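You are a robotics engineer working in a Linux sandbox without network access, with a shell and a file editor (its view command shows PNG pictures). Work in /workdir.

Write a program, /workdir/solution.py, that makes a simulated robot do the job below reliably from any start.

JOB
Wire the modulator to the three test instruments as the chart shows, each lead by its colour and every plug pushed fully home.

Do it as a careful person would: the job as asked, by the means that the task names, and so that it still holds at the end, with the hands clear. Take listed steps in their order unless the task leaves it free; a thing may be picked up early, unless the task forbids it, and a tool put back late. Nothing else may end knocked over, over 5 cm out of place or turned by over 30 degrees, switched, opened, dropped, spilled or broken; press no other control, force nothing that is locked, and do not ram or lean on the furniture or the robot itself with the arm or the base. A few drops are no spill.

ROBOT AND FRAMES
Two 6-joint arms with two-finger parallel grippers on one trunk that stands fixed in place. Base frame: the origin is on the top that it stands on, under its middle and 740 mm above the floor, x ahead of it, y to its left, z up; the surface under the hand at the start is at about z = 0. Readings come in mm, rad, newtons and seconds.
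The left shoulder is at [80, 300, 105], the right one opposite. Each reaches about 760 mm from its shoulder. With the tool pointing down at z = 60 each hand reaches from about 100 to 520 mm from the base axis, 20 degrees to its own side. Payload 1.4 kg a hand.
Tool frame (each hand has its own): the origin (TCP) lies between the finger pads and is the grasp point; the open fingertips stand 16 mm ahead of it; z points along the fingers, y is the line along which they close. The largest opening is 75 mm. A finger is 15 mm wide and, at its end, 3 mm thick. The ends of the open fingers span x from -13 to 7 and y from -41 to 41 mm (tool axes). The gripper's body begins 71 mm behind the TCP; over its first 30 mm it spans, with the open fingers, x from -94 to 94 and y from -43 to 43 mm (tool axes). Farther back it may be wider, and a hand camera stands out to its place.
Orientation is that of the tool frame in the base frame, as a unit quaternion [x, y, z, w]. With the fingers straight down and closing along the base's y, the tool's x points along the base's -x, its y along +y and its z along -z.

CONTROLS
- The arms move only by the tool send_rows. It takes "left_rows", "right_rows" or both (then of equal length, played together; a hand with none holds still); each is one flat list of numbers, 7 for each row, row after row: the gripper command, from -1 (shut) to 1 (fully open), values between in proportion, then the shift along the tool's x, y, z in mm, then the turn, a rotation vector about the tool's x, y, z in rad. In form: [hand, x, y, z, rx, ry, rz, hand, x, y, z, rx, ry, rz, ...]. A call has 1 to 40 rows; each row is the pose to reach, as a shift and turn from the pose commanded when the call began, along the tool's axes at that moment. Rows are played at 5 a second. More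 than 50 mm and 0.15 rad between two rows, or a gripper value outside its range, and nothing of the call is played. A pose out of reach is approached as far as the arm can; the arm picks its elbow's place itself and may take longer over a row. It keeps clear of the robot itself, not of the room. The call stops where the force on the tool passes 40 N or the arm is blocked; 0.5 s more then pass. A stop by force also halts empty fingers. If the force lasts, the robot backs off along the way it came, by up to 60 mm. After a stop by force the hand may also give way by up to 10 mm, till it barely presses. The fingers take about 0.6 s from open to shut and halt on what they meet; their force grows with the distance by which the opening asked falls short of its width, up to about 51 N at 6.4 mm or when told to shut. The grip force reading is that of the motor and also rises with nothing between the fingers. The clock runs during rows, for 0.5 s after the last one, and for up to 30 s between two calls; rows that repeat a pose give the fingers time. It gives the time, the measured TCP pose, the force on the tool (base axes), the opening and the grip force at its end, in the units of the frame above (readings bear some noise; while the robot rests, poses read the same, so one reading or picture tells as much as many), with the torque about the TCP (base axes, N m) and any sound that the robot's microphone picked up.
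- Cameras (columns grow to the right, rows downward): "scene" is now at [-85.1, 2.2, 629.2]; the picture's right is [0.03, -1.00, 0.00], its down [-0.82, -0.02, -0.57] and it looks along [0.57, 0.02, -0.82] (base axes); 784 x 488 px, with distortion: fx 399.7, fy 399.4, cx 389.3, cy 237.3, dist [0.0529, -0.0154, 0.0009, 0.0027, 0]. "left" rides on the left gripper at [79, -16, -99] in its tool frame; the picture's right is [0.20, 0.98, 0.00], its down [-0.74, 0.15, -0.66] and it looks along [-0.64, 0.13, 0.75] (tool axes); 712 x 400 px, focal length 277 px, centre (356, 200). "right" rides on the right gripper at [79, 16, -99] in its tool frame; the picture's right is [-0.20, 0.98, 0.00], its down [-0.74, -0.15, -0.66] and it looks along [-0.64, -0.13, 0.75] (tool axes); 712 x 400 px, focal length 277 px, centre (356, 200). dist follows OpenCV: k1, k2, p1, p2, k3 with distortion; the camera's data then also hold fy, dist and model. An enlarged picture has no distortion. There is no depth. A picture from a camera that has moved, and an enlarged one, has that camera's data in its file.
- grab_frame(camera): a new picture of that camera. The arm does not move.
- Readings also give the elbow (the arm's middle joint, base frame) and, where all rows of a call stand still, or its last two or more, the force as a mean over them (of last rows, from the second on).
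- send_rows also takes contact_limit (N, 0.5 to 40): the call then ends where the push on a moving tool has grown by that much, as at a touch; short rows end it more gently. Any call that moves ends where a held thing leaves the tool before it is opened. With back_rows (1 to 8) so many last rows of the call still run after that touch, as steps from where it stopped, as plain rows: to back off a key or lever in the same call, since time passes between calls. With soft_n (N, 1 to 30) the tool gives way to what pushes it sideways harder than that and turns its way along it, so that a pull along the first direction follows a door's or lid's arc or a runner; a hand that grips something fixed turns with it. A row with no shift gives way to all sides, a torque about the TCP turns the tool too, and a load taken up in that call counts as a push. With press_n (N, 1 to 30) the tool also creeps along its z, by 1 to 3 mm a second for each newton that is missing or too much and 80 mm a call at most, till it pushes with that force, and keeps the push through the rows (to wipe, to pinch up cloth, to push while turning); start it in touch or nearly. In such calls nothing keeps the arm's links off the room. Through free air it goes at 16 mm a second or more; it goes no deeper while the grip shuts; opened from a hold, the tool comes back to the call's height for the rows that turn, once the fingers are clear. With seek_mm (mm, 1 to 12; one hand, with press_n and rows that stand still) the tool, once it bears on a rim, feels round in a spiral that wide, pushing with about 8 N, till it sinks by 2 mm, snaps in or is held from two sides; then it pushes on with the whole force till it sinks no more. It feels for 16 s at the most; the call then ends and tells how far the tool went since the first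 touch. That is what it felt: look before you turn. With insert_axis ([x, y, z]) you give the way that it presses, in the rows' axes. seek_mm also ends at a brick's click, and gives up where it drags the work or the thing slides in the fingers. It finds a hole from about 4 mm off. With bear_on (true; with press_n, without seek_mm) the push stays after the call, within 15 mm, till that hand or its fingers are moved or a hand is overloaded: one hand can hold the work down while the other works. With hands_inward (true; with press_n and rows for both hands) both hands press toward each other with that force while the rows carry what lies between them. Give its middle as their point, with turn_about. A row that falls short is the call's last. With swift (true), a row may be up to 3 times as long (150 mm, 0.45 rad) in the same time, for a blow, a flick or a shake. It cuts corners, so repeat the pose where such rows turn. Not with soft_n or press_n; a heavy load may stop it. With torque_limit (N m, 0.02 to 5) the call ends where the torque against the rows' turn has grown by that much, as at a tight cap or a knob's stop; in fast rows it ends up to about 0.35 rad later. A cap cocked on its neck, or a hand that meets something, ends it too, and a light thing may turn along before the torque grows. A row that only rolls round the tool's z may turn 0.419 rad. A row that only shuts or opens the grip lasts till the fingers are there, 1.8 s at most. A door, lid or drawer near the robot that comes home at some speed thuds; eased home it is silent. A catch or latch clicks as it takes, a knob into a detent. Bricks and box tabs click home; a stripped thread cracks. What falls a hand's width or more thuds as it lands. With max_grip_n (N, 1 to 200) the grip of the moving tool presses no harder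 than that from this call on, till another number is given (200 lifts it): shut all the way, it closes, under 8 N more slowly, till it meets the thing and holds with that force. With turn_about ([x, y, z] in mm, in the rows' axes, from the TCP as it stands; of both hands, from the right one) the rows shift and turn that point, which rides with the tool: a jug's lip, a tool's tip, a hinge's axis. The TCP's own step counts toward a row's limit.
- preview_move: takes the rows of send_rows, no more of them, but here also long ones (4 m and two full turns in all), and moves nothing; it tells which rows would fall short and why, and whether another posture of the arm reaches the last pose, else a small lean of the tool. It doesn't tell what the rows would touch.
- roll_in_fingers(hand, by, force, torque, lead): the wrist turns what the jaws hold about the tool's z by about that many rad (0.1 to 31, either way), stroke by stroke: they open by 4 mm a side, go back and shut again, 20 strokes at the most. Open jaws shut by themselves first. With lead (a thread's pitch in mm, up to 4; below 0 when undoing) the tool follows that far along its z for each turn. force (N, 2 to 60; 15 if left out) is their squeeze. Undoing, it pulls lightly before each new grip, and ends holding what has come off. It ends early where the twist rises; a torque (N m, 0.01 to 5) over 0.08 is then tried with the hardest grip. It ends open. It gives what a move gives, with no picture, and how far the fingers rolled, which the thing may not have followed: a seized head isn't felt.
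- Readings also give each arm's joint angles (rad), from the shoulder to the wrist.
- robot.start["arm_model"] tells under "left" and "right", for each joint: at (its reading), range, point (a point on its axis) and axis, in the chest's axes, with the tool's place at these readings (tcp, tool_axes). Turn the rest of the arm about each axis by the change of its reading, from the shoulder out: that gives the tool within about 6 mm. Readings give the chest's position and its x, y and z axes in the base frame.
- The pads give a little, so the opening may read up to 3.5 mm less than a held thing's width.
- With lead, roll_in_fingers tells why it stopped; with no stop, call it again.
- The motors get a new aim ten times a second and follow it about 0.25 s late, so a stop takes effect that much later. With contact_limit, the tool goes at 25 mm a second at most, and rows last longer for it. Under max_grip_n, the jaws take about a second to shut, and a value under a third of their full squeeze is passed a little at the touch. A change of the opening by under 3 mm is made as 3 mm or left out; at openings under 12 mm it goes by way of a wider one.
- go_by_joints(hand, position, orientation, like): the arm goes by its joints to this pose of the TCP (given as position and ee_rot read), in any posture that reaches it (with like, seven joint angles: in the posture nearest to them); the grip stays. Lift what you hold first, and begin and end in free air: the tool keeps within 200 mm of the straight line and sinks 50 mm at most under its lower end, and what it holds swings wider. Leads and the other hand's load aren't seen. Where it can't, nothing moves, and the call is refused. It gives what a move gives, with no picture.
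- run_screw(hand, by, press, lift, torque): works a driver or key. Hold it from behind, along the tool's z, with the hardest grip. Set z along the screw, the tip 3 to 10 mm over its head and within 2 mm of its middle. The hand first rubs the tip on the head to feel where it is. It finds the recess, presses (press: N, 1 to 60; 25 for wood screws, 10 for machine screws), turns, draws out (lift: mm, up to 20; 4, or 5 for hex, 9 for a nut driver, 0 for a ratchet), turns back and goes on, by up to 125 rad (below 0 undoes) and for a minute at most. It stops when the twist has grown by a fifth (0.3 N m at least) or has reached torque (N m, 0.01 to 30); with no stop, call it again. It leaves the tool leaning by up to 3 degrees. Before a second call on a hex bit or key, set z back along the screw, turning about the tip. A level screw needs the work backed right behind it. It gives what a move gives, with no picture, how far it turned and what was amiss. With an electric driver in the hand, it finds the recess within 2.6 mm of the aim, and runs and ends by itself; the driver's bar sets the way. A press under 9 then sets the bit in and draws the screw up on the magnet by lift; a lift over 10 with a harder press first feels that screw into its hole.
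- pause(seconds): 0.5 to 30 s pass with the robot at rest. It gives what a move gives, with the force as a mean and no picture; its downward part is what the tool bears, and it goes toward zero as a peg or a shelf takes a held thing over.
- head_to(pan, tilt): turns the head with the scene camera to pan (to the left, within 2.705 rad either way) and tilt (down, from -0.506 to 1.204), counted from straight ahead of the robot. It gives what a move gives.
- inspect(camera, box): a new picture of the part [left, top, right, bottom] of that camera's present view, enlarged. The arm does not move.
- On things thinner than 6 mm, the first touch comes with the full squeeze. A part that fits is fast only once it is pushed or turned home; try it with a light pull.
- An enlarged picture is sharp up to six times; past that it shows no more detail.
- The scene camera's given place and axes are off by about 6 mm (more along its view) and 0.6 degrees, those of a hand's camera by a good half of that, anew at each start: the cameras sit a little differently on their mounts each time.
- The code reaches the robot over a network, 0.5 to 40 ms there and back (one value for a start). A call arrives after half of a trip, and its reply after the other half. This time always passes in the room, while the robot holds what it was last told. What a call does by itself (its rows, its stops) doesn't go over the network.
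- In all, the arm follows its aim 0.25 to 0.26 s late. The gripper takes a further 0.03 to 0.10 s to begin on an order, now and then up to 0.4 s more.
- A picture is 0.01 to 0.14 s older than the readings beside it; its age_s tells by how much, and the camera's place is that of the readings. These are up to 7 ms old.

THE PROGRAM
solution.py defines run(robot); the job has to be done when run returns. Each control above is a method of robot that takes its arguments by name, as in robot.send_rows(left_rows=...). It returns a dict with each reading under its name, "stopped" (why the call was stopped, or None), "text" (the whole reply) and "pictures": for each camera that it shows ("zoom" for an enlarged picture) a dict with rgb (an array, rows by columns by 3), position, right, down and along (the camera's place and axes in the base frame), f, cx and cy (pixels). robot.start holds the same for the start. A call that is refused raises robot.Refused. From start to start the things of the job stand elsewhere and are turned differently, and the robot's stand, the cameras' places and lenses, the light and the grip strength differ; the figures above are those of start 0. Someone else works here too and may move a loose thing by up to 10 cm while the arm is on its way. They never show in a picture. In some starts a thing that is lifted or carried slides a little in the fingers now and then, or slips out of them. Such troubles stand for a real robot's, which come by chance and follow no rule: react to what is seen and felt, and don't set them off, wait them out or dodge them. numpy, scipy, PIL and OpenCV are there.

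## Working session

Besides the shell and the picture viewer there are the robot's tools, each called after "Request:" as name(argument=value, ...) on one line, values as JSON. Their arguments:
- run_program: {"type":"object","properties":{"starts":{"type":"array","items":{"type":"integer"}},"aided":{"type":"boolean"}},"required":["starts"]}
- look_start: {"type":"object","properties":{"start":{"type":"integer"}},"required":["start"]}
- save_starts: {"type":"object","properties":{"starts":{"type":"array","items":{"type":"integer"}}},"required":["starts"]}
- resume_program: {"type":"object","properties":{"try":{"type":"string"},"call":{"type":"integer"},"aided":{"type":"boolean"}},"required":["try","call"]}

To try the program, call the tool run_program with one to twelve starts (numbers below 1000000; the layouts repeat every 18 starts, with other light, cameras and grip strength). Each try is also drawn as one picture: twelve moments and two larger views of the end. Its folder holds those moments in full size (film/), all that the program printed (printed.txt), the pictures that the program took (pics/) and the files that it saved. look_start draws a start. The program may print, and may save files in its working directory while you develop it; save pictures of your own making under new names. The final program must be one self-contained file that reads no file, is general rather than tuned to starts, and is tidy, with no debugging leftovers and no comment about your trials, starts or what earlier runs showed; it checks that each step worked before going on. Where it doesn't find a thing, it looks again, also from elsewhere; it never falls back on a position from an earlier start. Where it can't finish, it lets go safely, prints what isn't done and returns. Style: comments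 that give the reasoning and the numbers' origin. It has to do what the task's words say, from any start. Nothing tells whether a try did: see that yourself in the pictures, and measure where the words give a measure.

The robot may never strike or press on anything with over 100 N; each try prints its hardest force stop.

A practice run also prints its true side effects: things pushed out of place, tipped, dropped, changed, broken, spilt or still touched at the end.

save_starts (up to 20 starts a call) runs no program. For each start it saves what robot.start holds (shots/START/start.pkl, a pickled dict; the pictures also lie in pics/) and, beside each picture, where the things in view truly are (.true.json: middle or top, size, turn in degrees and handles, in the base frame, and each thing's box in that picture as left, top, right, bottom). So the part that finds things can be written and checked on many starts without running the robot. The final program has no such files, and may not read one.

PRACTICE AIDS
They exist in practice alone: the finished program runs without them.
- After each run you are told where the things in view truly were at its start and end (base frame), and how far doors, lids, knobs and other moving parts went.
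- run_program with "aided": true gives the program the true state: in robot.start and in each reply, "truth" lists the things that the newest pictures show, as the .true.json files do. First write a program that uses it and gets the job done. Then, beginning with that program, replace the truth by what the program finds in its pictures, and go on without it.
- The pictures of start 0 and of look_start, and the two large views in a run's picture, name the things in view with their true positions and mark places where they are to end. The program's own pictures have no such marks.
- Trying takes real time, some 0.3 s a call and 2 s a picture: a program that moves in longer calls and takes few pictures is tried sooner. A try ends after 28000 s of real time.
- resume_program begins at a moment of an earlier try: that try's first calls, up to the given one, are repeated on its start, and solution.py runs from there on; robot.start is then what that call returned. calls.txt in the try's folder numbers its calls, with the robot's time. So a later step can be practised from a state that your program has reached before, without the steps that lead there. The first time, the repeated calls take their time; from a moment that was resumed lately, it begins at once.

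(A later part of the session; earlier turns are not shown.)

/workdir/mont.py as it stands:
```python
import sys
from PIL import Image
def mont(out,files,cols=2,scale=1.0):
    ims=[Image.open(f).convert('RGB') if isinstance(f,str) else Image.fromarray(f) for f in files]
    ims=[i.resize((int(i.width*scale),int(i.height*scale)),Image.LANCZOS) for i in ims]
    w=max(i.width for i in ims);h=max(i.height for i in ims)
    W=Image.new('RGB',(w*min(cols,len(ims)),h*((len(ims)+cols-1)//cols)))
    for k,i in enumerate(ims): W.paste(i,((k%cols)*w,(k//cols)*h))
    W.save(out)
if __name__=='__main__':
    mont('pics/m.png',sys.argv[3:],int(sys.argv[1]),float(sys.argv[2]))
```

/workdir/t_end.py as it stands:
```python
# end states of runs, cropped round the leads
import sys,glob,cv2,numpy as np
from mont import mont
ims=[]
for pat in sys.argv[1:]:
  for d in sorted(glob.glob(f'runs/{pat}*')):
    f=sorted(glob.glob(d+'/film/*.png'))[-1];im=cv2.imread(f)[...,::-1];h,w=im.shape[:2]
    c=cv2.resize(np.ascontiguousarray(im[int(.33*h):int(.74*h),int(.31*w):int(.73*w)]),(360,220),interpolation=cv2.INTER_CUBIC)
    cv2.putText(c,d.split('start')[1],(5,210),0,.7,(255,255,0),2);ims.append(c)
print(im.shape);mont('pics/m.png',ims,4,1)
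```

Request:
run_program(starts=[350,352,354,356,360,361,364,365,369,371,373,376])

```text
start 350: the program ran to its end; ended at 705 s after 706 calls; force stops 0; side effects: none; picture: runs/051_start350/film.png
truly, at the start (base frame, mm): yellow lead middle [247.0, -13.0, 4.0]; yellow plug middle [271.0, 210.0, 7.0], turned -37.0 degrees; yellow plug middle [272.0, -248.0, 7.0], turned -170.0 degrees; white lead middle [153.0, -8.0, 3.0]; white plug middle [182.0, 225.0, 7.0], turned -22.0 degrees; white plug middle [162.0, -243.0, 7.0], turned -163.0 degrees; red lead middle [282.0, 51.0, 4.0]; red plug middle [253.0, 280.0, 7.0], turned -12.0 degrees; red plug middle [344.0, -173.0, 7.0], turned -150.0 degrees; black lead middle [257.0, -16.0, 3.0]; black plug middle [324.0, 207.0, 7.0], turned -31.0 degrees; black plug middle [222.0, -246.0, 7.0], turned -173.0 degrees; reject tray middle [345.0, 415.0, 14.0], turned -90.0 degrees; red thumb nut middle [278.0, 542.0, 110.0], turned -90.0 degrees; slotted guard middle [278.0, 600.0, 95.0], turned -90.0 degrees; charger middle [310.0, 600.0, 56.0], turned -90.0 degrees
truly, at the end (base frame, mm): yellow lead middle [269.0, 139.0, 19.0]; yellow plug middle [388.0, 232.0, 40.0], turned -90.0 degrees; yellow plug middle [388.0, 53.0, 40.0], turned -91.0 degrees; white lead middle [263.0, 139.0, 20.0]; white plug middle [388.0, 176.0, 40.0], turned -90.0 degrees; white plug middle [388.0, 95.0, 40.0], turned -90.0 degrees; red lead middle [266.0, -73.0, 19.0]; red plug middle [386.0, 10.0, 40.0], turned -88.0 degrees; red plug middle [386.0, -153.0, 40.0], turned -90.0 degrees; black lead middle [270.0, -143.0, 19.0]; black plug middle [386.0, -31.0, 40.0], turned -90.0 degrees; black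 plug middle [386.0, -234.0, 40.0], turned -90.0 degrees; red thumb nut middle [278.0, 542.0, 110.0], turned -90.0 degrees; spacer sleeve middle [278.0, 542.0, 85.0], turned -90.0 degrees; new capacitor middle [230.0, 450.0, 29.0], turned -90.0 degrees; slotted guard middle [278.0, 600.0, 95.0], turned -90.0 degrees
The yellow lead is in.
The white lead is in.
The red lead is in.
The black lead is in.

start 352: the program ran to its end; ended at 592 s after 615 calls; force stops 0; side effects: none; picture: runs/051_start352/film.png
truly, at the start (base frame, mm): yellow lead middle [213.0, 94.0, 3.0]; yellow plug middle [269.0, 322.0, 7.0], turned -29.0 degrees; yellow plug middle [194.0, -140.0, 7.0], turned -169.0 degrees; white lead middle [118.0, 14.0, 3.0]; white plug middle [132.0, 249.0, 7.0], turned -19.0 degrees; white plug middle [142.0, -219.0, 7.0], turned -159.0 degrees; red lead middle [230.0, -46.0, 3.0]; red plug middle [257.0, 186.0, 7.0], turned -22.0 degrees; red plug middle [239.0, -278.0, 7.0], turned -162.0 degrees; black lead middle [166.0, 9.0, 3.0]; black plug middle [176.0, 241.0, 7.0], turned -18.0 degrees; black plug middle [193.0, -222.0, 7.0], turned -158.0 degrees; reject tray middle [295.0, 465.0, 14.0], turned -90.0 degrees; wiring chart middle [558.0, 39.0, 133.0], turned -90.0 degrees; new capacitor middle [180.0, 500.0, 29.0], turned -90.0 degrees; capacitor holder middle [180.0, 500.0, 6.0], turned -90.0 degrees
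truly, at the end (base frame, mm): yellow lead middle [219.0, 180.0, 18.0]; yellow plug middle [338.0, 282.0, 40.0], turned -90.0 degrees; yellow plug middle [338.0, 103.0, 40.0], turned -90.0 degrees; white lead middle [215.0, 192.0, 21.0]; white plug middle [338.0, 226.0, 40.0], turned 90.0 degrees; white plug middle [338.0, 145.0, 40.0], turned -24.0 degrees; red lead middle [217.0, -21.0, 19.0]; red plug middle [336.0, 61.0, 40.0], turned -90.0 degrees; red plug middle [336.0, -103.0, 40.0], turned -90.0 degrees; black lead middle [221.0, -85.0, 18.0]; black plug middle [336.0, 19.0, 40.0], turned -90.0 degrees; black plug middle [336.0, -184.0, 40.0], turned -90.0 degrees; red thumb nut middle [228.0, 592.0, 110.0], turned -90.0 degrees; spacer sleeve middle [228.0, 592.0, 85.0], turned -90.0 degrees; reject tray middle [295.0, 465.0, 14.0], turned -90.0 degrees; new capacitor middle [180.0, 500.0, 29.0], turned -90.0 degrees
The yellow lead is in.
The white lead is in.
The red lead is in.
The black lead is in.

start 354: the program ran to its end; ended at 817 s after 805 calls; force stops 0; side effects: none; picture: runs/051_start354/film.png
truly, at the start (base frame, mm): yellow lead middle [263.0, -165.0, 3.0]; yellow plug middle [301.0, 67.0, 7.0], turned -25.0 degrees; yellow plug middle [262.0, -400.0, 7.0], turned -165.0 degrees; white lead middle [142.0, -189.0, 3.0]; white plug middle [112.0, 44.0, 7.0], turned -8.0 degrees; red lead middle [208.0, -2.0, 3.0]; red plug middle [178.0, 229.0, 7.0], turned -7.0 degrees; red plug middle [285.0, -221.0, 7.0], turned -142.0 degrees; black lead middle [133.0, -36.0, 3.0]; black plug middle [126.0, 196.0, 7.0], turned -14.0 degrees; black plug middle [177.0, -264.0, 7.0], turned -154.0 degrees; reject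 tray middle [295.0, 365.0, 14.0], turned -90.0 degrees; wiring chart middle [545.0, -94.0, 133.0], turned -90.0 degrees; red thumb nut middle [228.0, 492.0, 110.0], turned -90.0 degrees; spacer sleeve middle [228.0, 492.0, 85.0], turned -90.0 degrees; charger leaflet middle [534.0, 550.0, 133.0], turned -90.0 degrees
truly, at the end (base frame, mm): yellow lead middle [249.0, 75.0, 29.0]; yellow plug middle [338.0, 3.0, 40.0], turned -90.0 degrees; yellow plug middle [338.0, 182.0, 40.0], turned -89.0 degrees; white lead middle [222.0, 89.0, 14.0]; white plug middle [338.0, 45.0, 40.0], turned -90.0 degrees; white plug middle [338.0, 126.0, 40.0], turned -90.0 degrees; red lead middle [282.0, -62.0, 34.0]; red plug middle [336.0, -39.0, 40.0], turned -90.0 degrees; red plug middle [336.0, -202.0, 40.0], turned -93.0 degrees; black lead middle [295.0, -161.0, 15.0]; black plug middle [336.0, -81.0, 40.0], turned -90.0 degrees; black plug middle [336.0, -284.0, 40.0], turned -90.0 degrees; red thumb nut middle [228.0, 492.0, 110.0], turned -90.0 degrees; spacer sleeve middle [228.0, 492.0, 85.0], turned -90.0 degrees; slotted guard middle [228.0, 550.0, 95.0], turned -90.0 degrees; regulator board middle [228.0, 550.0, 79.0], turned -90.0 degrees
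The yellow lead is in.
The white lead is in.
The red lead is in.
The black lead is in.

start 356: the program ran to its end; ended at 787 s after 707 calls; force stops 0; side effects: none; picture: runs/051_start356/film.png
truly, at the start (base frame, mm): yellow lead middle [380.0, -104.0, 4.0]; yellow plug middle [432.0, 125.0, 7.0], turned -28.0 degrees; yellow plug middle [382.0, -337.0, 7.0], turned -164.0 degrees; white lead middle [345.0, 29.0, 3.0]; white plug middle [353.0, 264.0, 7.0], turned -17.0 degrees; white plug middle [376.0, -204.0, 7.0], turned -157.0 degrees; red lead middle [394.0, -41.0, 3.0]; red plug middle [407.0, 191.0, 7.0], turned -20.0 degrees; red plug middle [417.0, -273.0, 7.0], turned -159.0 degrees; black lead middle [216.0, 67.0, 3.0]; black plug middle [211.0, 300.0, 7.0], turned -14.0 degrees; black plug middle [257.0, -161.0, 7.0], turned -155.0 degrees; reject tray middle [395.0, 415.0, 14.0], turned -90.0 degrees; capacitor holder middle [280.0, 450.0, 6.0], turned -90.0 degrees; slotted guard middle [328.0, 600.0, 95.0], turned -90.0 degrees; regulator board middle [328.0, 600.0, 79.0], turned -90.0 degrees
truly, at the end (base frame, mm): yellow lead middle [350.0, 109.0, 32.0]; yellow plug middle [438.0, 53.0, 40.0], turned -90.0 degrees; yellow plug middle [438.0, 232.0, 40.0], turned -90.0 degrees; white lead middle [332.0, 91.0, 18.0]; white plug middle [438.0, 176.0, 40.0], turned -90.0 degrees; white plug middle [438.0, 95.0, 40.0], turned -90.0 degrees; red lead middle [352.0, -83.0, 34.0]; red plug middle [436.0, -153.0, 40.0], turned 90.0 degrees; red plug middle [436.0, 11.0, 40.0], turned -95.0 degrees; black lead middle [320.0, -134.0, 18.0]; black plug middle [436.0, -31.0, 40.0], turned -90.0 degrees;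 black plug middle [436.0, -234.0, 40.0], turned -90.0 degrees; red thumb nut middle [328.0, 542.0, 110.0], turned -90.0 degrees; spacer sleeve middle [328.0, 542.0, 85.0], turned -90.0 degrees; new capacitor middle [280.0, 450.0, 29.0], turned -90.0 degrees; slotted guard middle [328.0, 600.0, 95.0], turned -90.0 degrees
The red cord: the fingers did not close on it alone
The red cord: it has slipped
The yellow lead is in.
The white lead is in.
The red lead is in.
The black lead is in.

start 360: the program ran to its end; ended at 771 s after 712 calls; force stops 0; side effects: none; picture: runs/051_start360/film.png
truly, at the start (base frame, mm): yellow lead middle [322.0, -64.0, 3.0]; yellow plug middle [400.0, 158.0, 7.0], turned -34.0 degrees; yellow plug middle [280.0, -293.0, 7.0], turned -172.0 degrees; white lead middle [178.0, 93.0, 3.0]; white plug middle [249.0, 317.0, 7.0], turned -33.0 degrees; white plug middle [145.0, -140.0, 7.0], turned -173.0 degrees; red lead middle [326.0, 89.0, 3.0]; red plug middle [360.0, 318.0, 7.0], turned -22.0 degrees; red plug middle [361.0, -131.0, 7.0], turned -143.0 degrees; black lead middle [290.0, -24.0, 4.0]; black plug middle [280.0, 208.0, 7.0], turned -14.0 degrees; black plug middle [332.0, -255.0, 7.0], turned -159.0 degrees; reject tray middle [395.0, 465.0, 14.0], turned -90.0 degrees; capacitor holder middle [280.0, 500.0, 6.0], turned -90.0 degrees; red thumb nut middle [328.0, 592.0, 110.0], turned -90.0 degrees; spacer sleeve middle [328.0, 592.0, 85.0], turned -90.0 degrees
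truly, at the end (base frame, mm): yellow lead middle [320.0, 195.0, 17.0]; yellow plug middle [438.0, 282.0, 40.0], turned -90.0 degrees; yellow plug middle [438.0, 103.0, 40.0], turned -90.0 degrees; white lead middle [316.0, 195.0, 18.0]; white plug middle [438.0, 226.0, 40.0], turned -90.0 degrees; white plug middle [438.0, 145.0, 40.0], turned -90.0 degrees; red lead middle [318.0, -11.0, 25.0]; red plug middle [436.0, -103.0, 40.0], turned -90.0 degrees; red plug middle [436.0, 61.0, 41.0], turned -90.0 degrees; black lead middle [330.0, -106.0, 20.0]; black plug middle [436.0, 19.0, 40.0], turned -90.0 degrees; black plug middle [436.0, -184.0, 40.0], turned -90.0 degrees; red thumb nut middle [328.0, 592.0, 110.0], turned -90.0 degrees; new capacitor middle [280.0, 500.0, 29.0], turned -90.0 degrees; spacer sleeve middle [328.0, 592.0, 85.0], turned -90.0 degrees; reject tray middle [395.0, 465.0, 14.0], turned -90.0 degrees
The yellow cord: stopped in row 11 (left hand): the force on the tool changed by as much as was asked; the commanded pose now lies on the row's line, as far along as the tool got
The yellow lead is in.
The white lead is in.
The red lead is in.
The black lead is in.
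In doubt: the plug in socket 6 seems to stand out by 1.0 mm.
In doubt: the plug in socket 9 seems to stand out by 1.5 mm.

start 361: the program ran to its end; ended at 594 s after 609 calls; force stops 0; side effects: none; picture: runs/051_start361/film.png
truly, at the start (base frame, mm): yellow lead middle [305.0, 103.0, 3.0]; yellow plug middle [332.0, 337.0, 7.0], turned -22.0 degrees; yellow plug middle [317.0, -131.0, 7.0], turned -162.0 degrees; white lead middle [175.0, 120.0, 3.0]; white plug middle [197.0, 354.0, 7.0], turned -21.0 degrees; white plug middle [191.0, -114.0, 7.0], turned -161.0 degrees; red lead middle [345.0, 10.0, 3.0]; red plug middle [361.0, 243.0, 7.0], turned -19.0 degrees; red plug middle [366.0, -221.0, 7.0], turned -159.0 degrees; black lead middle [230.0, 41.0, 3.0]; black plug middle [232.0, 273.0, 7.0], turned -16.0 degrees; black plug middle [265.0, -189.0, 7.0], turned -156.0 degrees; reject tray middle [395.0, 465.0, 14.0], turned -90.0 degrees; red thumb nut middle [328.0, 592.0, 110.0], turned -90.0 degrees; spacer sleeve middle [328.0, 592.0, 85.0], turned -90.0 degrees; slotted guard middle [328.0, 650.0, 95.0], turned -90.0 degrees
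truly, at the end (base frame, mm): yellow lead middle [318.0, 185.0, 18.0]; yellow plug middle [438.0, 282.0, 40.0], turned -90.0 degrees; yellow plug middle [438.0, 103.0, 40.0], turned -90.0 degrees; white lead middle [313.0, 188.0, 19.0]; white plug middle [438.0, 226.0, 40.0], turned -90.0 degrees; white plug middle [438.0, 145.0, 40.0], turned -90.0 degrees; red lead middle [328.0, -34.0, 17.0]; red plug middle [436.0, 61.0, 40.0], turned 90.0 degrees; red plug middle [436.0, -103.0, 40.0], turned -90.0 degrees; black lead middle [320.0, -86.0, 18.0]; black plug middle [436.0, 19.0, 40.0], turned -90.0 degrees; black plug middle [436.0, -184.0, 40.0], turned -90.0 degrees; red thumb nut middle [328.0, 592.0, 110.0], turned -90.0 degrees; new capacitor middle [280.0, 500.0, 29.0], turned -90.0 degrees; spacer sleeve middle [328.0, 592.0, 85.0], turned -90.0 degrees; capacitor holder middle [280.0, 500.0, 6.0], turned -90.0 degrees
The red plug: stopped in row 6 (right hand): the held thing left the tool; the commanded pose is now the measured one
The yellow lead is in.
The white lead is in.
The red lead is in.
The black lead is in.

start 364: the program ran to its end; ended at 737 s after 746 calls; force stops 0; side effects: none; picture: runs/051_start364/film.png
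truly, at the start (base frame, mm): yellow lead middle [341.0, 17.0, 3.0]; yellow plug middle [362.0, 251.0, 7.0], turned -21.0 degrees; yellow plug middle [355.0, -217.0, 7.0], turned -161.0 degrees; white lead middle [131.0, 73.0, 3.0]; white plug middle [182.0, 303.0, 7.0], turned -28.0 degrees; white plug middle [118.0, -161.0, 7.0], turned -168.0 degrees; red lead middle [336.0, -119.0, 5.0]; red plug middle [383.0, 109.0, 8.0], turned -107.0 degrees; red plug middle [346.0, -351.0, 7.0], turned -127.0 degrees; black lead middle [238.0, 11.0, 3.0]; black plug middle [286.0, 238.0, 7.0], turned -27.0 degrees; black plug middle [225.0, -222.0, 7.0], turned -168.0 degrees; reject tray middle [345.0, 415.0, 14.0], turned -90.0 degrees; red thumb nut middle [278.0, 542.0, 110.0], turned -90.0 degrees; spacer sleeve middle [278.0, 542.0, 85.0], turned -90.0 degrees; slotted guard middle [278.0, 600.0, 95.0], turned -90.0 degrees
truly, at the end (base frame, mm): yellow lead middle [268.0, 135.0, 18.0]; yellow plug middle [388.0, 232.0, 40.0], turned -90.0 degrees; yellow plug middle [388.0, 53.0, 40.0], turned -90.0 degrees; white lead middle [264.0, 133.0, 20.0]; white plug middle [388.0, 176.0, 40.0], turned -91.0 degrees; white plug middle [388.0, 95.0, 40.0], turned -90.0 degrees; red lead middle [270.0, -81.0, 18.0]; red plug middle [386.0, 11.0, 40.0], turned -58.0 degrees; red plug middle [386.0, -153.0, 40.0], turned -57.0 degrees; black lead middle [270.0, -134.0, 20.0]; black plug middle [386.0, -31.0, 40.0], turned -90.0 degrees; black plug middle [386.0, -234.0, 40.0], turned -90.0 degrees; red thumb nut middle [278.0, 542.0, 110.0], turned -90.0 degrees; spacer sleeve middle [278.0, 542.0, 85.0], turned -90.0 degrees; new capacitor middle [230.0, 450.0, 29.0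], turned -90.0 degrees; slotted guard middle [278.0, 600.0, 95.0], turned -90.0 degrees
The white plug: out of reach
The white plug: there is no room for the fingers
The white plug: out of reach
The yellow lead is in.
The white lead is in.
The red lead is in.
The black lead is in.

start 365: the program ran to its end; ended at 556 s after 507 calls; force stops 0; side effects: none; picture: runs/051_start365/film.png
truly, at the start (base frame, mm): yellow lead middle [286.0, 85.0, 4.0]; yellow plug middle [258.0, 319.0, 7.0], turned -2.0 degrees; yellow plug middle [368.0, -131.0, 7.0], turned -139.0 degrees; white lead middle [159.0, 15.0, 3.0]; white plug middle [190.0, 248.0, 7.0], turned -23.0 degrees; white plug middle [167.0, -220.0, 7.0], turned -163.0 degrees; red lead middle [310.0, 0.0, 3.0]; red plug middle [298.0, 232.0, 7.0], turned -10.0 degrees; red plug middle [357.0, -224.0, 7.0], turned -147.0 degrees; black lead middle [220.0, -17.0, 3.0]; black plug middle [238.0, 215.0, 7.0], turned -20.0 degrees; black plug middle [238.0, -248.0, 7.0], turned -160.0 degrees; reject tray middle [345.0, 415.0, 14.0], turned -90.0 degrees; capacitor holder middle [230.0, 450.0, 6.0], turned -90.0 degrees; red thumb nut middle [278.0, 542.0, 110.0], turned -90.0 degrees; spacer sleeve middle [278.0, 542.0, 85.0], turned -90.0 degrees
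truly, at the end (base frame, mm): yellow lead middle [268.0, 137.0, 18.0]; yellow plug middle [388.0, 232.0, 40.0], turned -90.0 degrees; yellow plug middle [388.0, 53.0, 40.0], turned -90.0 degrees; white lead middle [264.0, 131.0, 20.0]; white plug middle [388.0, 176.0, 40.0], turned -90.0 degrees; white plug middle [388.0, 95.0, 40.0], turned -90.0 degrees; red lead middle [267.0, -71.0, 19.0]; red plug middle [386.0, 11.0, 40.0], turned -90.0 degrees; red plug middle [386.0, -153.0, 40.0], turned -90.0 degrees; black lead middle [271.0, -135.0, 18.0]; black plug middle [386.0, -31.0, 40.0], turned -90.0 degrees; black plug middle [386.0, -234.0, 40.0], turned -90.0 degrees; red thumb nut middle [278.0, 542.0, 110.0], turned -90.0 degrees; spacer sleeve middle [278.0, 542.0, 85.0], turned -90.0 degrees; new capacitor middle [230.0, 450.0, 29.0], turned -90.0 degrees; slotted guard middle [278.0, 600.0, 95.0], turned -90.0 degrees
The yellow lead is in.
The white lead is in.
The red lead is in.
The black lead is in.

start 369: the program ran to its end; ended at 821 s after 776 calls; force stops 0; side effects: none; picture: runs/051_start369/film.png
truly, at the start (base frame, mm): yellow lead middle [261.0, -61.0, 3.0]; yellow plug middle [304.0, 167.0, 7.0], turned -32.0 degrees; yellow plug middle [281.0, -295.0, 7.0], turned -160.0 degrees; white lead middle [99.0, 85.0, 4.0]; white plug middle [154.0, 313.0, 7.0], turned -26.0 degrees; white plug middle [95.0, -146.0, 7.0], turned -158.0 degrees; red lead middle [254.0, 65.0, 4.0]; red plug middle [294.0, 293.0, 7.0], turned -22.0 degrees; red plug middle [242.0, -162.0, 7.0], turned -159.0 degrees; black lead middle [117.0, -3.0, 3.0]; black plug middle [-19.0, 138.0, 10.0], turned -77.0 degrees; black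 plug middle [174.0, -225.0, 8.0], turned -72.0 degrees; reject tray middle [295.0, 465.0, 14.0], turned -90.0 degrees; wiring chart middle [550.0, -52.0, 133.0], turned -89.0 degrees; new capacitor middle [180.0, 500.0, 29.0], turned -90.0 degrees; capacitor holder middle [180.0, 500.0, 6.0], turned -90.0 degrees
truly, at the end (base frame, mm): yellow lead middle [277.0, 131.0, 25.0]; yellow plug middle [338.0, 103.0, 40.0], turned -90.0 degrees; yellow plug middle [338.0, 282.0, 40.0], turned -89.0 degrees; white lead middle [215.0, 173.0, 17.0]; white plug middle [338.0, 226.0, 40.0], turned -90.0 degrees; white plug middle [338.0, 145.0, 40.0], turned -90.0 degrees; red lead middle [216.0, -21.0, 18.0]; red plug middle [336.0, 61.0, 40.0], turned -90.0 degrees; red plug middle [336.0, -103.0, 40.0], turned -90.0 degrees; black lead middle [222.0, -80.0, 22.0]; black plug middle [336.0, 19.0, 40.0], turned 90.0 degrees; black plug middle [336.0, -184.0, 40.0], turned 90.0 degrees; red thumb nut middle [228.0, 592.0, 110.0], turned -90.0 degrees; spacer sleeve middle [228.0, 592.0, 85.0], turned -90.0 degrees; reject tray middle [295.0, 465.0, 14.0], turned -90.0 degrees; new capacitor middle [180.0, 500.0, 29.0], turned -90.0 degrees
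The black plug: the plug sits badly in the fingers
The yellow lead is in.
The white lead is in.
The red lead is in.
The black lead is in.

start 371: the program ran to its end; ended at 698 s after 685 calls; force stops 0; side effects: none; picture: runs/051_start371/film.png
truly, at the start (base frame, mm): yellow lead middle [275.0, 87.0, 3.0]; yellow plug middle [346.0, 311.0, 7.0], turned -33.0 degrees; yellow plug middle [241.0, -146.0, 7.0], turned -173.0 degrees; white lead middle [136.0, 30.0, 3.0]; white plug middle [137.0, 265.0, 7.0], turned -15.0 degrees; white plug middle [174.0, -202.0, 7.0], turned -156.0 degrees; red lead middle [347.0, -79.0, 3.0]; red plug middle [366.0, 153.0, 7.0], turned -20.0 degrees; red plug middle [364.0, -311.0, 7.0], turned -160.0 degrees; black lead middle [205.0, 18.0, 3.0]; black plug middle [225.0, 250.0, 7.0], turned -20.0 degrees; black plug middle [222.0, -214.0, 7.0], turned -161.0 degrees; reject tray middle [345.0, 415.0, 14.0], turned -90.0 degrees; red thumb nut middle [278.0, 542.0, 110.0], turned -90.0 degrees; slotted guard middle [278.0, 600.0, 95.0], turned -90.0 degrees; charger middle [310.0, 600.0, 56.0], turned -90.0 degrees
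truly, at the end (base frame, mm): yellow lead middle [268.0, 138.0, 17.0]; yellow plug middle [388.0, 232.0, 40.0], turned -90.0 degrees; yellow plug middle [388.0, 53.0, 40.0], turned -90.0 degrees; white lead middle [278.0, 166.0, 20.0]; white plug middle [388.0, 95.0, 40.0], turned -90.0 degrees; white plug middle [388.0, 176.0, 40.0], turned -90.0 degrees; red lead middle [268.0, -78.0, 17.0]; red plug middle [386.0, 11.0, 40.0], turned -90.0 degrees; red plug middle [386.0, -153.0, 40.0], turned -90.0 degrees; black lead middle [270.0, -134.0, 20.0]; black plug middle [386.0, -31.0, 40.0], turned -90.0 degrees; black plug middle [386.0, -234.0, 40.0], turned -90.0 degrees; red thumb nut middle [278.0, 542.0, 110.0], turned -90.0 degrees; spacer sleeve middle [278.0, 542.0, 85.0], turned -90.0 degrees; new capacitor middle [230.0, 450.0, 29.0], turned -90.0 degrees; slotted guard middle [278.0, 600.0, 95.0], turned -90.0 degrees
The white plug: out of reach
The yellow lead is in.
The white lead is in.
The red lead is in.
The black lead is in.

start 373: the program ran to its end; ended at 648 s after 637 calls; force stops 0; side effects: none; picture: runs/051_start373/film.png
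truly, at the start (base frame, mm): yellow lead middle [364.0, 96.0, 3.0]; yellow plug middle [363.0, 331.0, 7.0], turned -15.0 degrees; yellow plug middle [403.0, -136.0, 7.0], turned -155.0 degrees; white lead middle [198.0, 28.0, 3.0]; white plug middle [223.0, 262.0, 7.0], turned -21.0 degrees; white plug middle [211.0, -207.0, 7.0], turned -162.0 degrees; red lead middle [338.0, 21.0, 3.0]; red plug middle [362.0, 252.0, 7.0], turned -22.0 degrees; red plug middle [351.0, -212.0, 7.0], turned -162.0 degrees; black lead middle [247.0, 124.0, 3.0]; black plug middle [278.0, 355.0, 7.0], turned -23.0 degrees; black plug middle [252.0, -108.0, 7.0], turned -163.0 degrees; reject tray middle [395.0, 465.0, 14.0], turned -90.0 degrees; new capacitor middle [280.0, 500.0, 29.0], turned -90.0 degrees; capacitor holder middle [280.0, 500.0, 6.0], turned -90.0 degrees; red thumb nut middle [328.0, 592.0, 110.0], turned -90.0 degrees
truly, at the end (base frame, mm): yellow lead middle [318.0, 182.0, 18.0]; yellow plug middle [438.0, 282.0, 40.0], turned -90.0 degrees; yellow plug middle [438.0, 103.0, 40.0], turned -90.0 degrees; white lead middle [313.0, 190.0, 19.0]; white plug middle [438.0, 226.0, 40.0], turned -90.0 degrees; white plug middle [438.0, 145.0, 40.0], turned -90.0 degrees; red lead middle [325.0, 5.0, 26.0]; red plug middle [436.0, -103.0, 40.0], turned -90.0 degrees; red plug middle [436.0, 61.0, 41.0], turned -90.0 degrees; black lead middle [321.0, -84.0, 19.0]; black plug middle [436.0, 19.0, 40.0], turned -90.0 degrees; black plug middle [436.0, -184.0, 40.0], turned -90.0 degrees; red thumb nut middle [328.0, 592.0, 110.0], turned -90.0 degrees; new capacitor middle [280.0, 500.0, 29.0], turned -90.0 degrees; spacer sleeve middle [328.0, 592.0, 85.0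], turned -90.0 degrees; capacitor holder middle [280.0, 500.0, 6.0], turned -90.0 degrees
The yellow lead is in.
The white lead is in.
The red lead is in.
The black lead is in.

start 376: the program ran to its end; ended at 756 s after 783 calls; force stops 1, the hardest at 40 N; side effects: none; picture: runs/051_start376/film.png
truly, at the start (base frame, mm): yellow lead middle [271.0, 6.0, 4.0]; yellow plug middle [238.0, 236.0, 8.0], turned -100.0 degrees; yellow plug middle [265.0, -220.0, 8.0], turned -111.0 degrees; white lead middle [235.0, 1.0, 4.0]; white plug middle [310.0, 223.0, 7.0], turned -32.0 degrees; white plug middle [189.0, -229.0, 7.0], turned -176.0 degrees; red lead middle [330.0, -138.0, 3.0]; red plug middle [388.0, 87.0, 7.0], turned -30.0 degrees; red plug middle [308.0, -370.0, 7.0], turned -171.0 degrees; black lead middle [236.0, -77.0, 3.0]; black plug middle [249.0, 145.0, 7.0], turned -35.0 degrees; black plug middle [261.0, -306.0, 7.0], turned -159.0 degrees; reject tray middle [395.0, 365.0, 14.0], turned -90.0 degrees; new capacitor middle [280.0, 400.0, 29.0], turned -90.0 degrees; capacitor holder middle [280.0, 400.0, 6.0], turned -90.0 degrees; spacer sleeve middle [328.0, 492.0, 85.0], turned -90.0 degrees
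truly, at the end (base frame, mm): yellow lead middle [337.0, 106.0, 28.0]; yellow plug middle [438.0, 3.0, 40.0], turned 137.0 degrees; yellow plug middle [438.0, 182.0, 40.0], turned 90.0 degrees; white lead middle [314.0, 91.0, 18.0]; white plug middle [438.0, 126.0, 40.0], turned -90.0 degrees; white plug middle [438.0, 45.0, 40.0], turned -90.0 degrees; red lead middle [317.0, -127.0, 18.0]; red plug middle [436.0, -39.0, 40.0], turned -90.0 degrees; red plug middle [436.0, -203.0, 40.0], turned -90.0 degrees; black lead middle [319.0, -185.0, 24.0]; black plug middle [436.0, -81.0, 40.0], turned -81.0 degrees; black plug middle [436.0, -284.0, 40.0], turned -117.0 degrees; red thumb nut middle [328.0, 492.0, 110.0], turned -90.0 degrees; spacer sleeve middle [328.0, 492.0, 85.0], turned -90.0 degrees; slotted guard middle [328.0, 550.0, 95.0], turned -90.0 degrees; new capacitor middle [280.0, 400.0, 29.0], turned -90.0 degrees
The black plug: the fingers did not close on it alone
The yellow plug: the fingers did not close on it alone
The yellow plug: the fingers did not close on it alone
The yellow lead is in.
The white lead is in.
The red lead is in.
The black lead is in.
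```

```bash
cd /workdir && python3 t_end.py 051 && head -3 runs/051_start376/calls.txt && grep -n -i "stop" runs/051_start376/calls.txt | head; grep -n -i "left the tool" runs/051_start361/calls.txt | cut -c1-300; cat t_f.py
```

```text
(400, 640, 3)
1 3.0 s send_rows
2 5.9 s send_rows
3 7.1 s head_to
# pictures of a final-build run: run lo hi kind(scene zooms 's', hand 'h') step
import sys,json,glob,cv2,numpy as np
from mont import mont
run,lo,hi,kind=sys.argv[1],int(sys.argv[2]),int(sys.argv[3]),sys.argv[4];step=int(sys.argv[5]) if len(sys.argv)>5 else 1
out=[]
for f in sorted(glob.glob(f'runs/{run}/pics/*.json'),key=lambda f:int(f.split('/')[-1].split('_')[0])):
    n=int(f.split('/')[-1].split('_')[0])
    if not lo<=n<=hi: continue
    j=json.load(open(f));j=j.get('camera',j) if isinstance(j.get('camera'),dict) else j
    z=j['position'][2];zoom='zoom' in f
    k='s' if z>550 and zoom and j['f']<1700 else 'e' if z>550 else 'z' if zoom else 'h'
    if k in kind: out.append((n,k,f[:-4]+'png'))
out=out[::step];print([(n,k) for n,k,_ in out])
ims=[]
for n,k,f in out[:20]:
    im=cv2.imread(f)[...,::-1]
    if k in 'hz': im=im[::-1,::-1]
    im=cv2.resize(np.ascontiguousarray(im),(400,240));cv2.putText(im,str(n),(5,25),0,.8,(255,255,0),2);ims.append(im)
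mont('pics/m.png',ims,4,.9)
```

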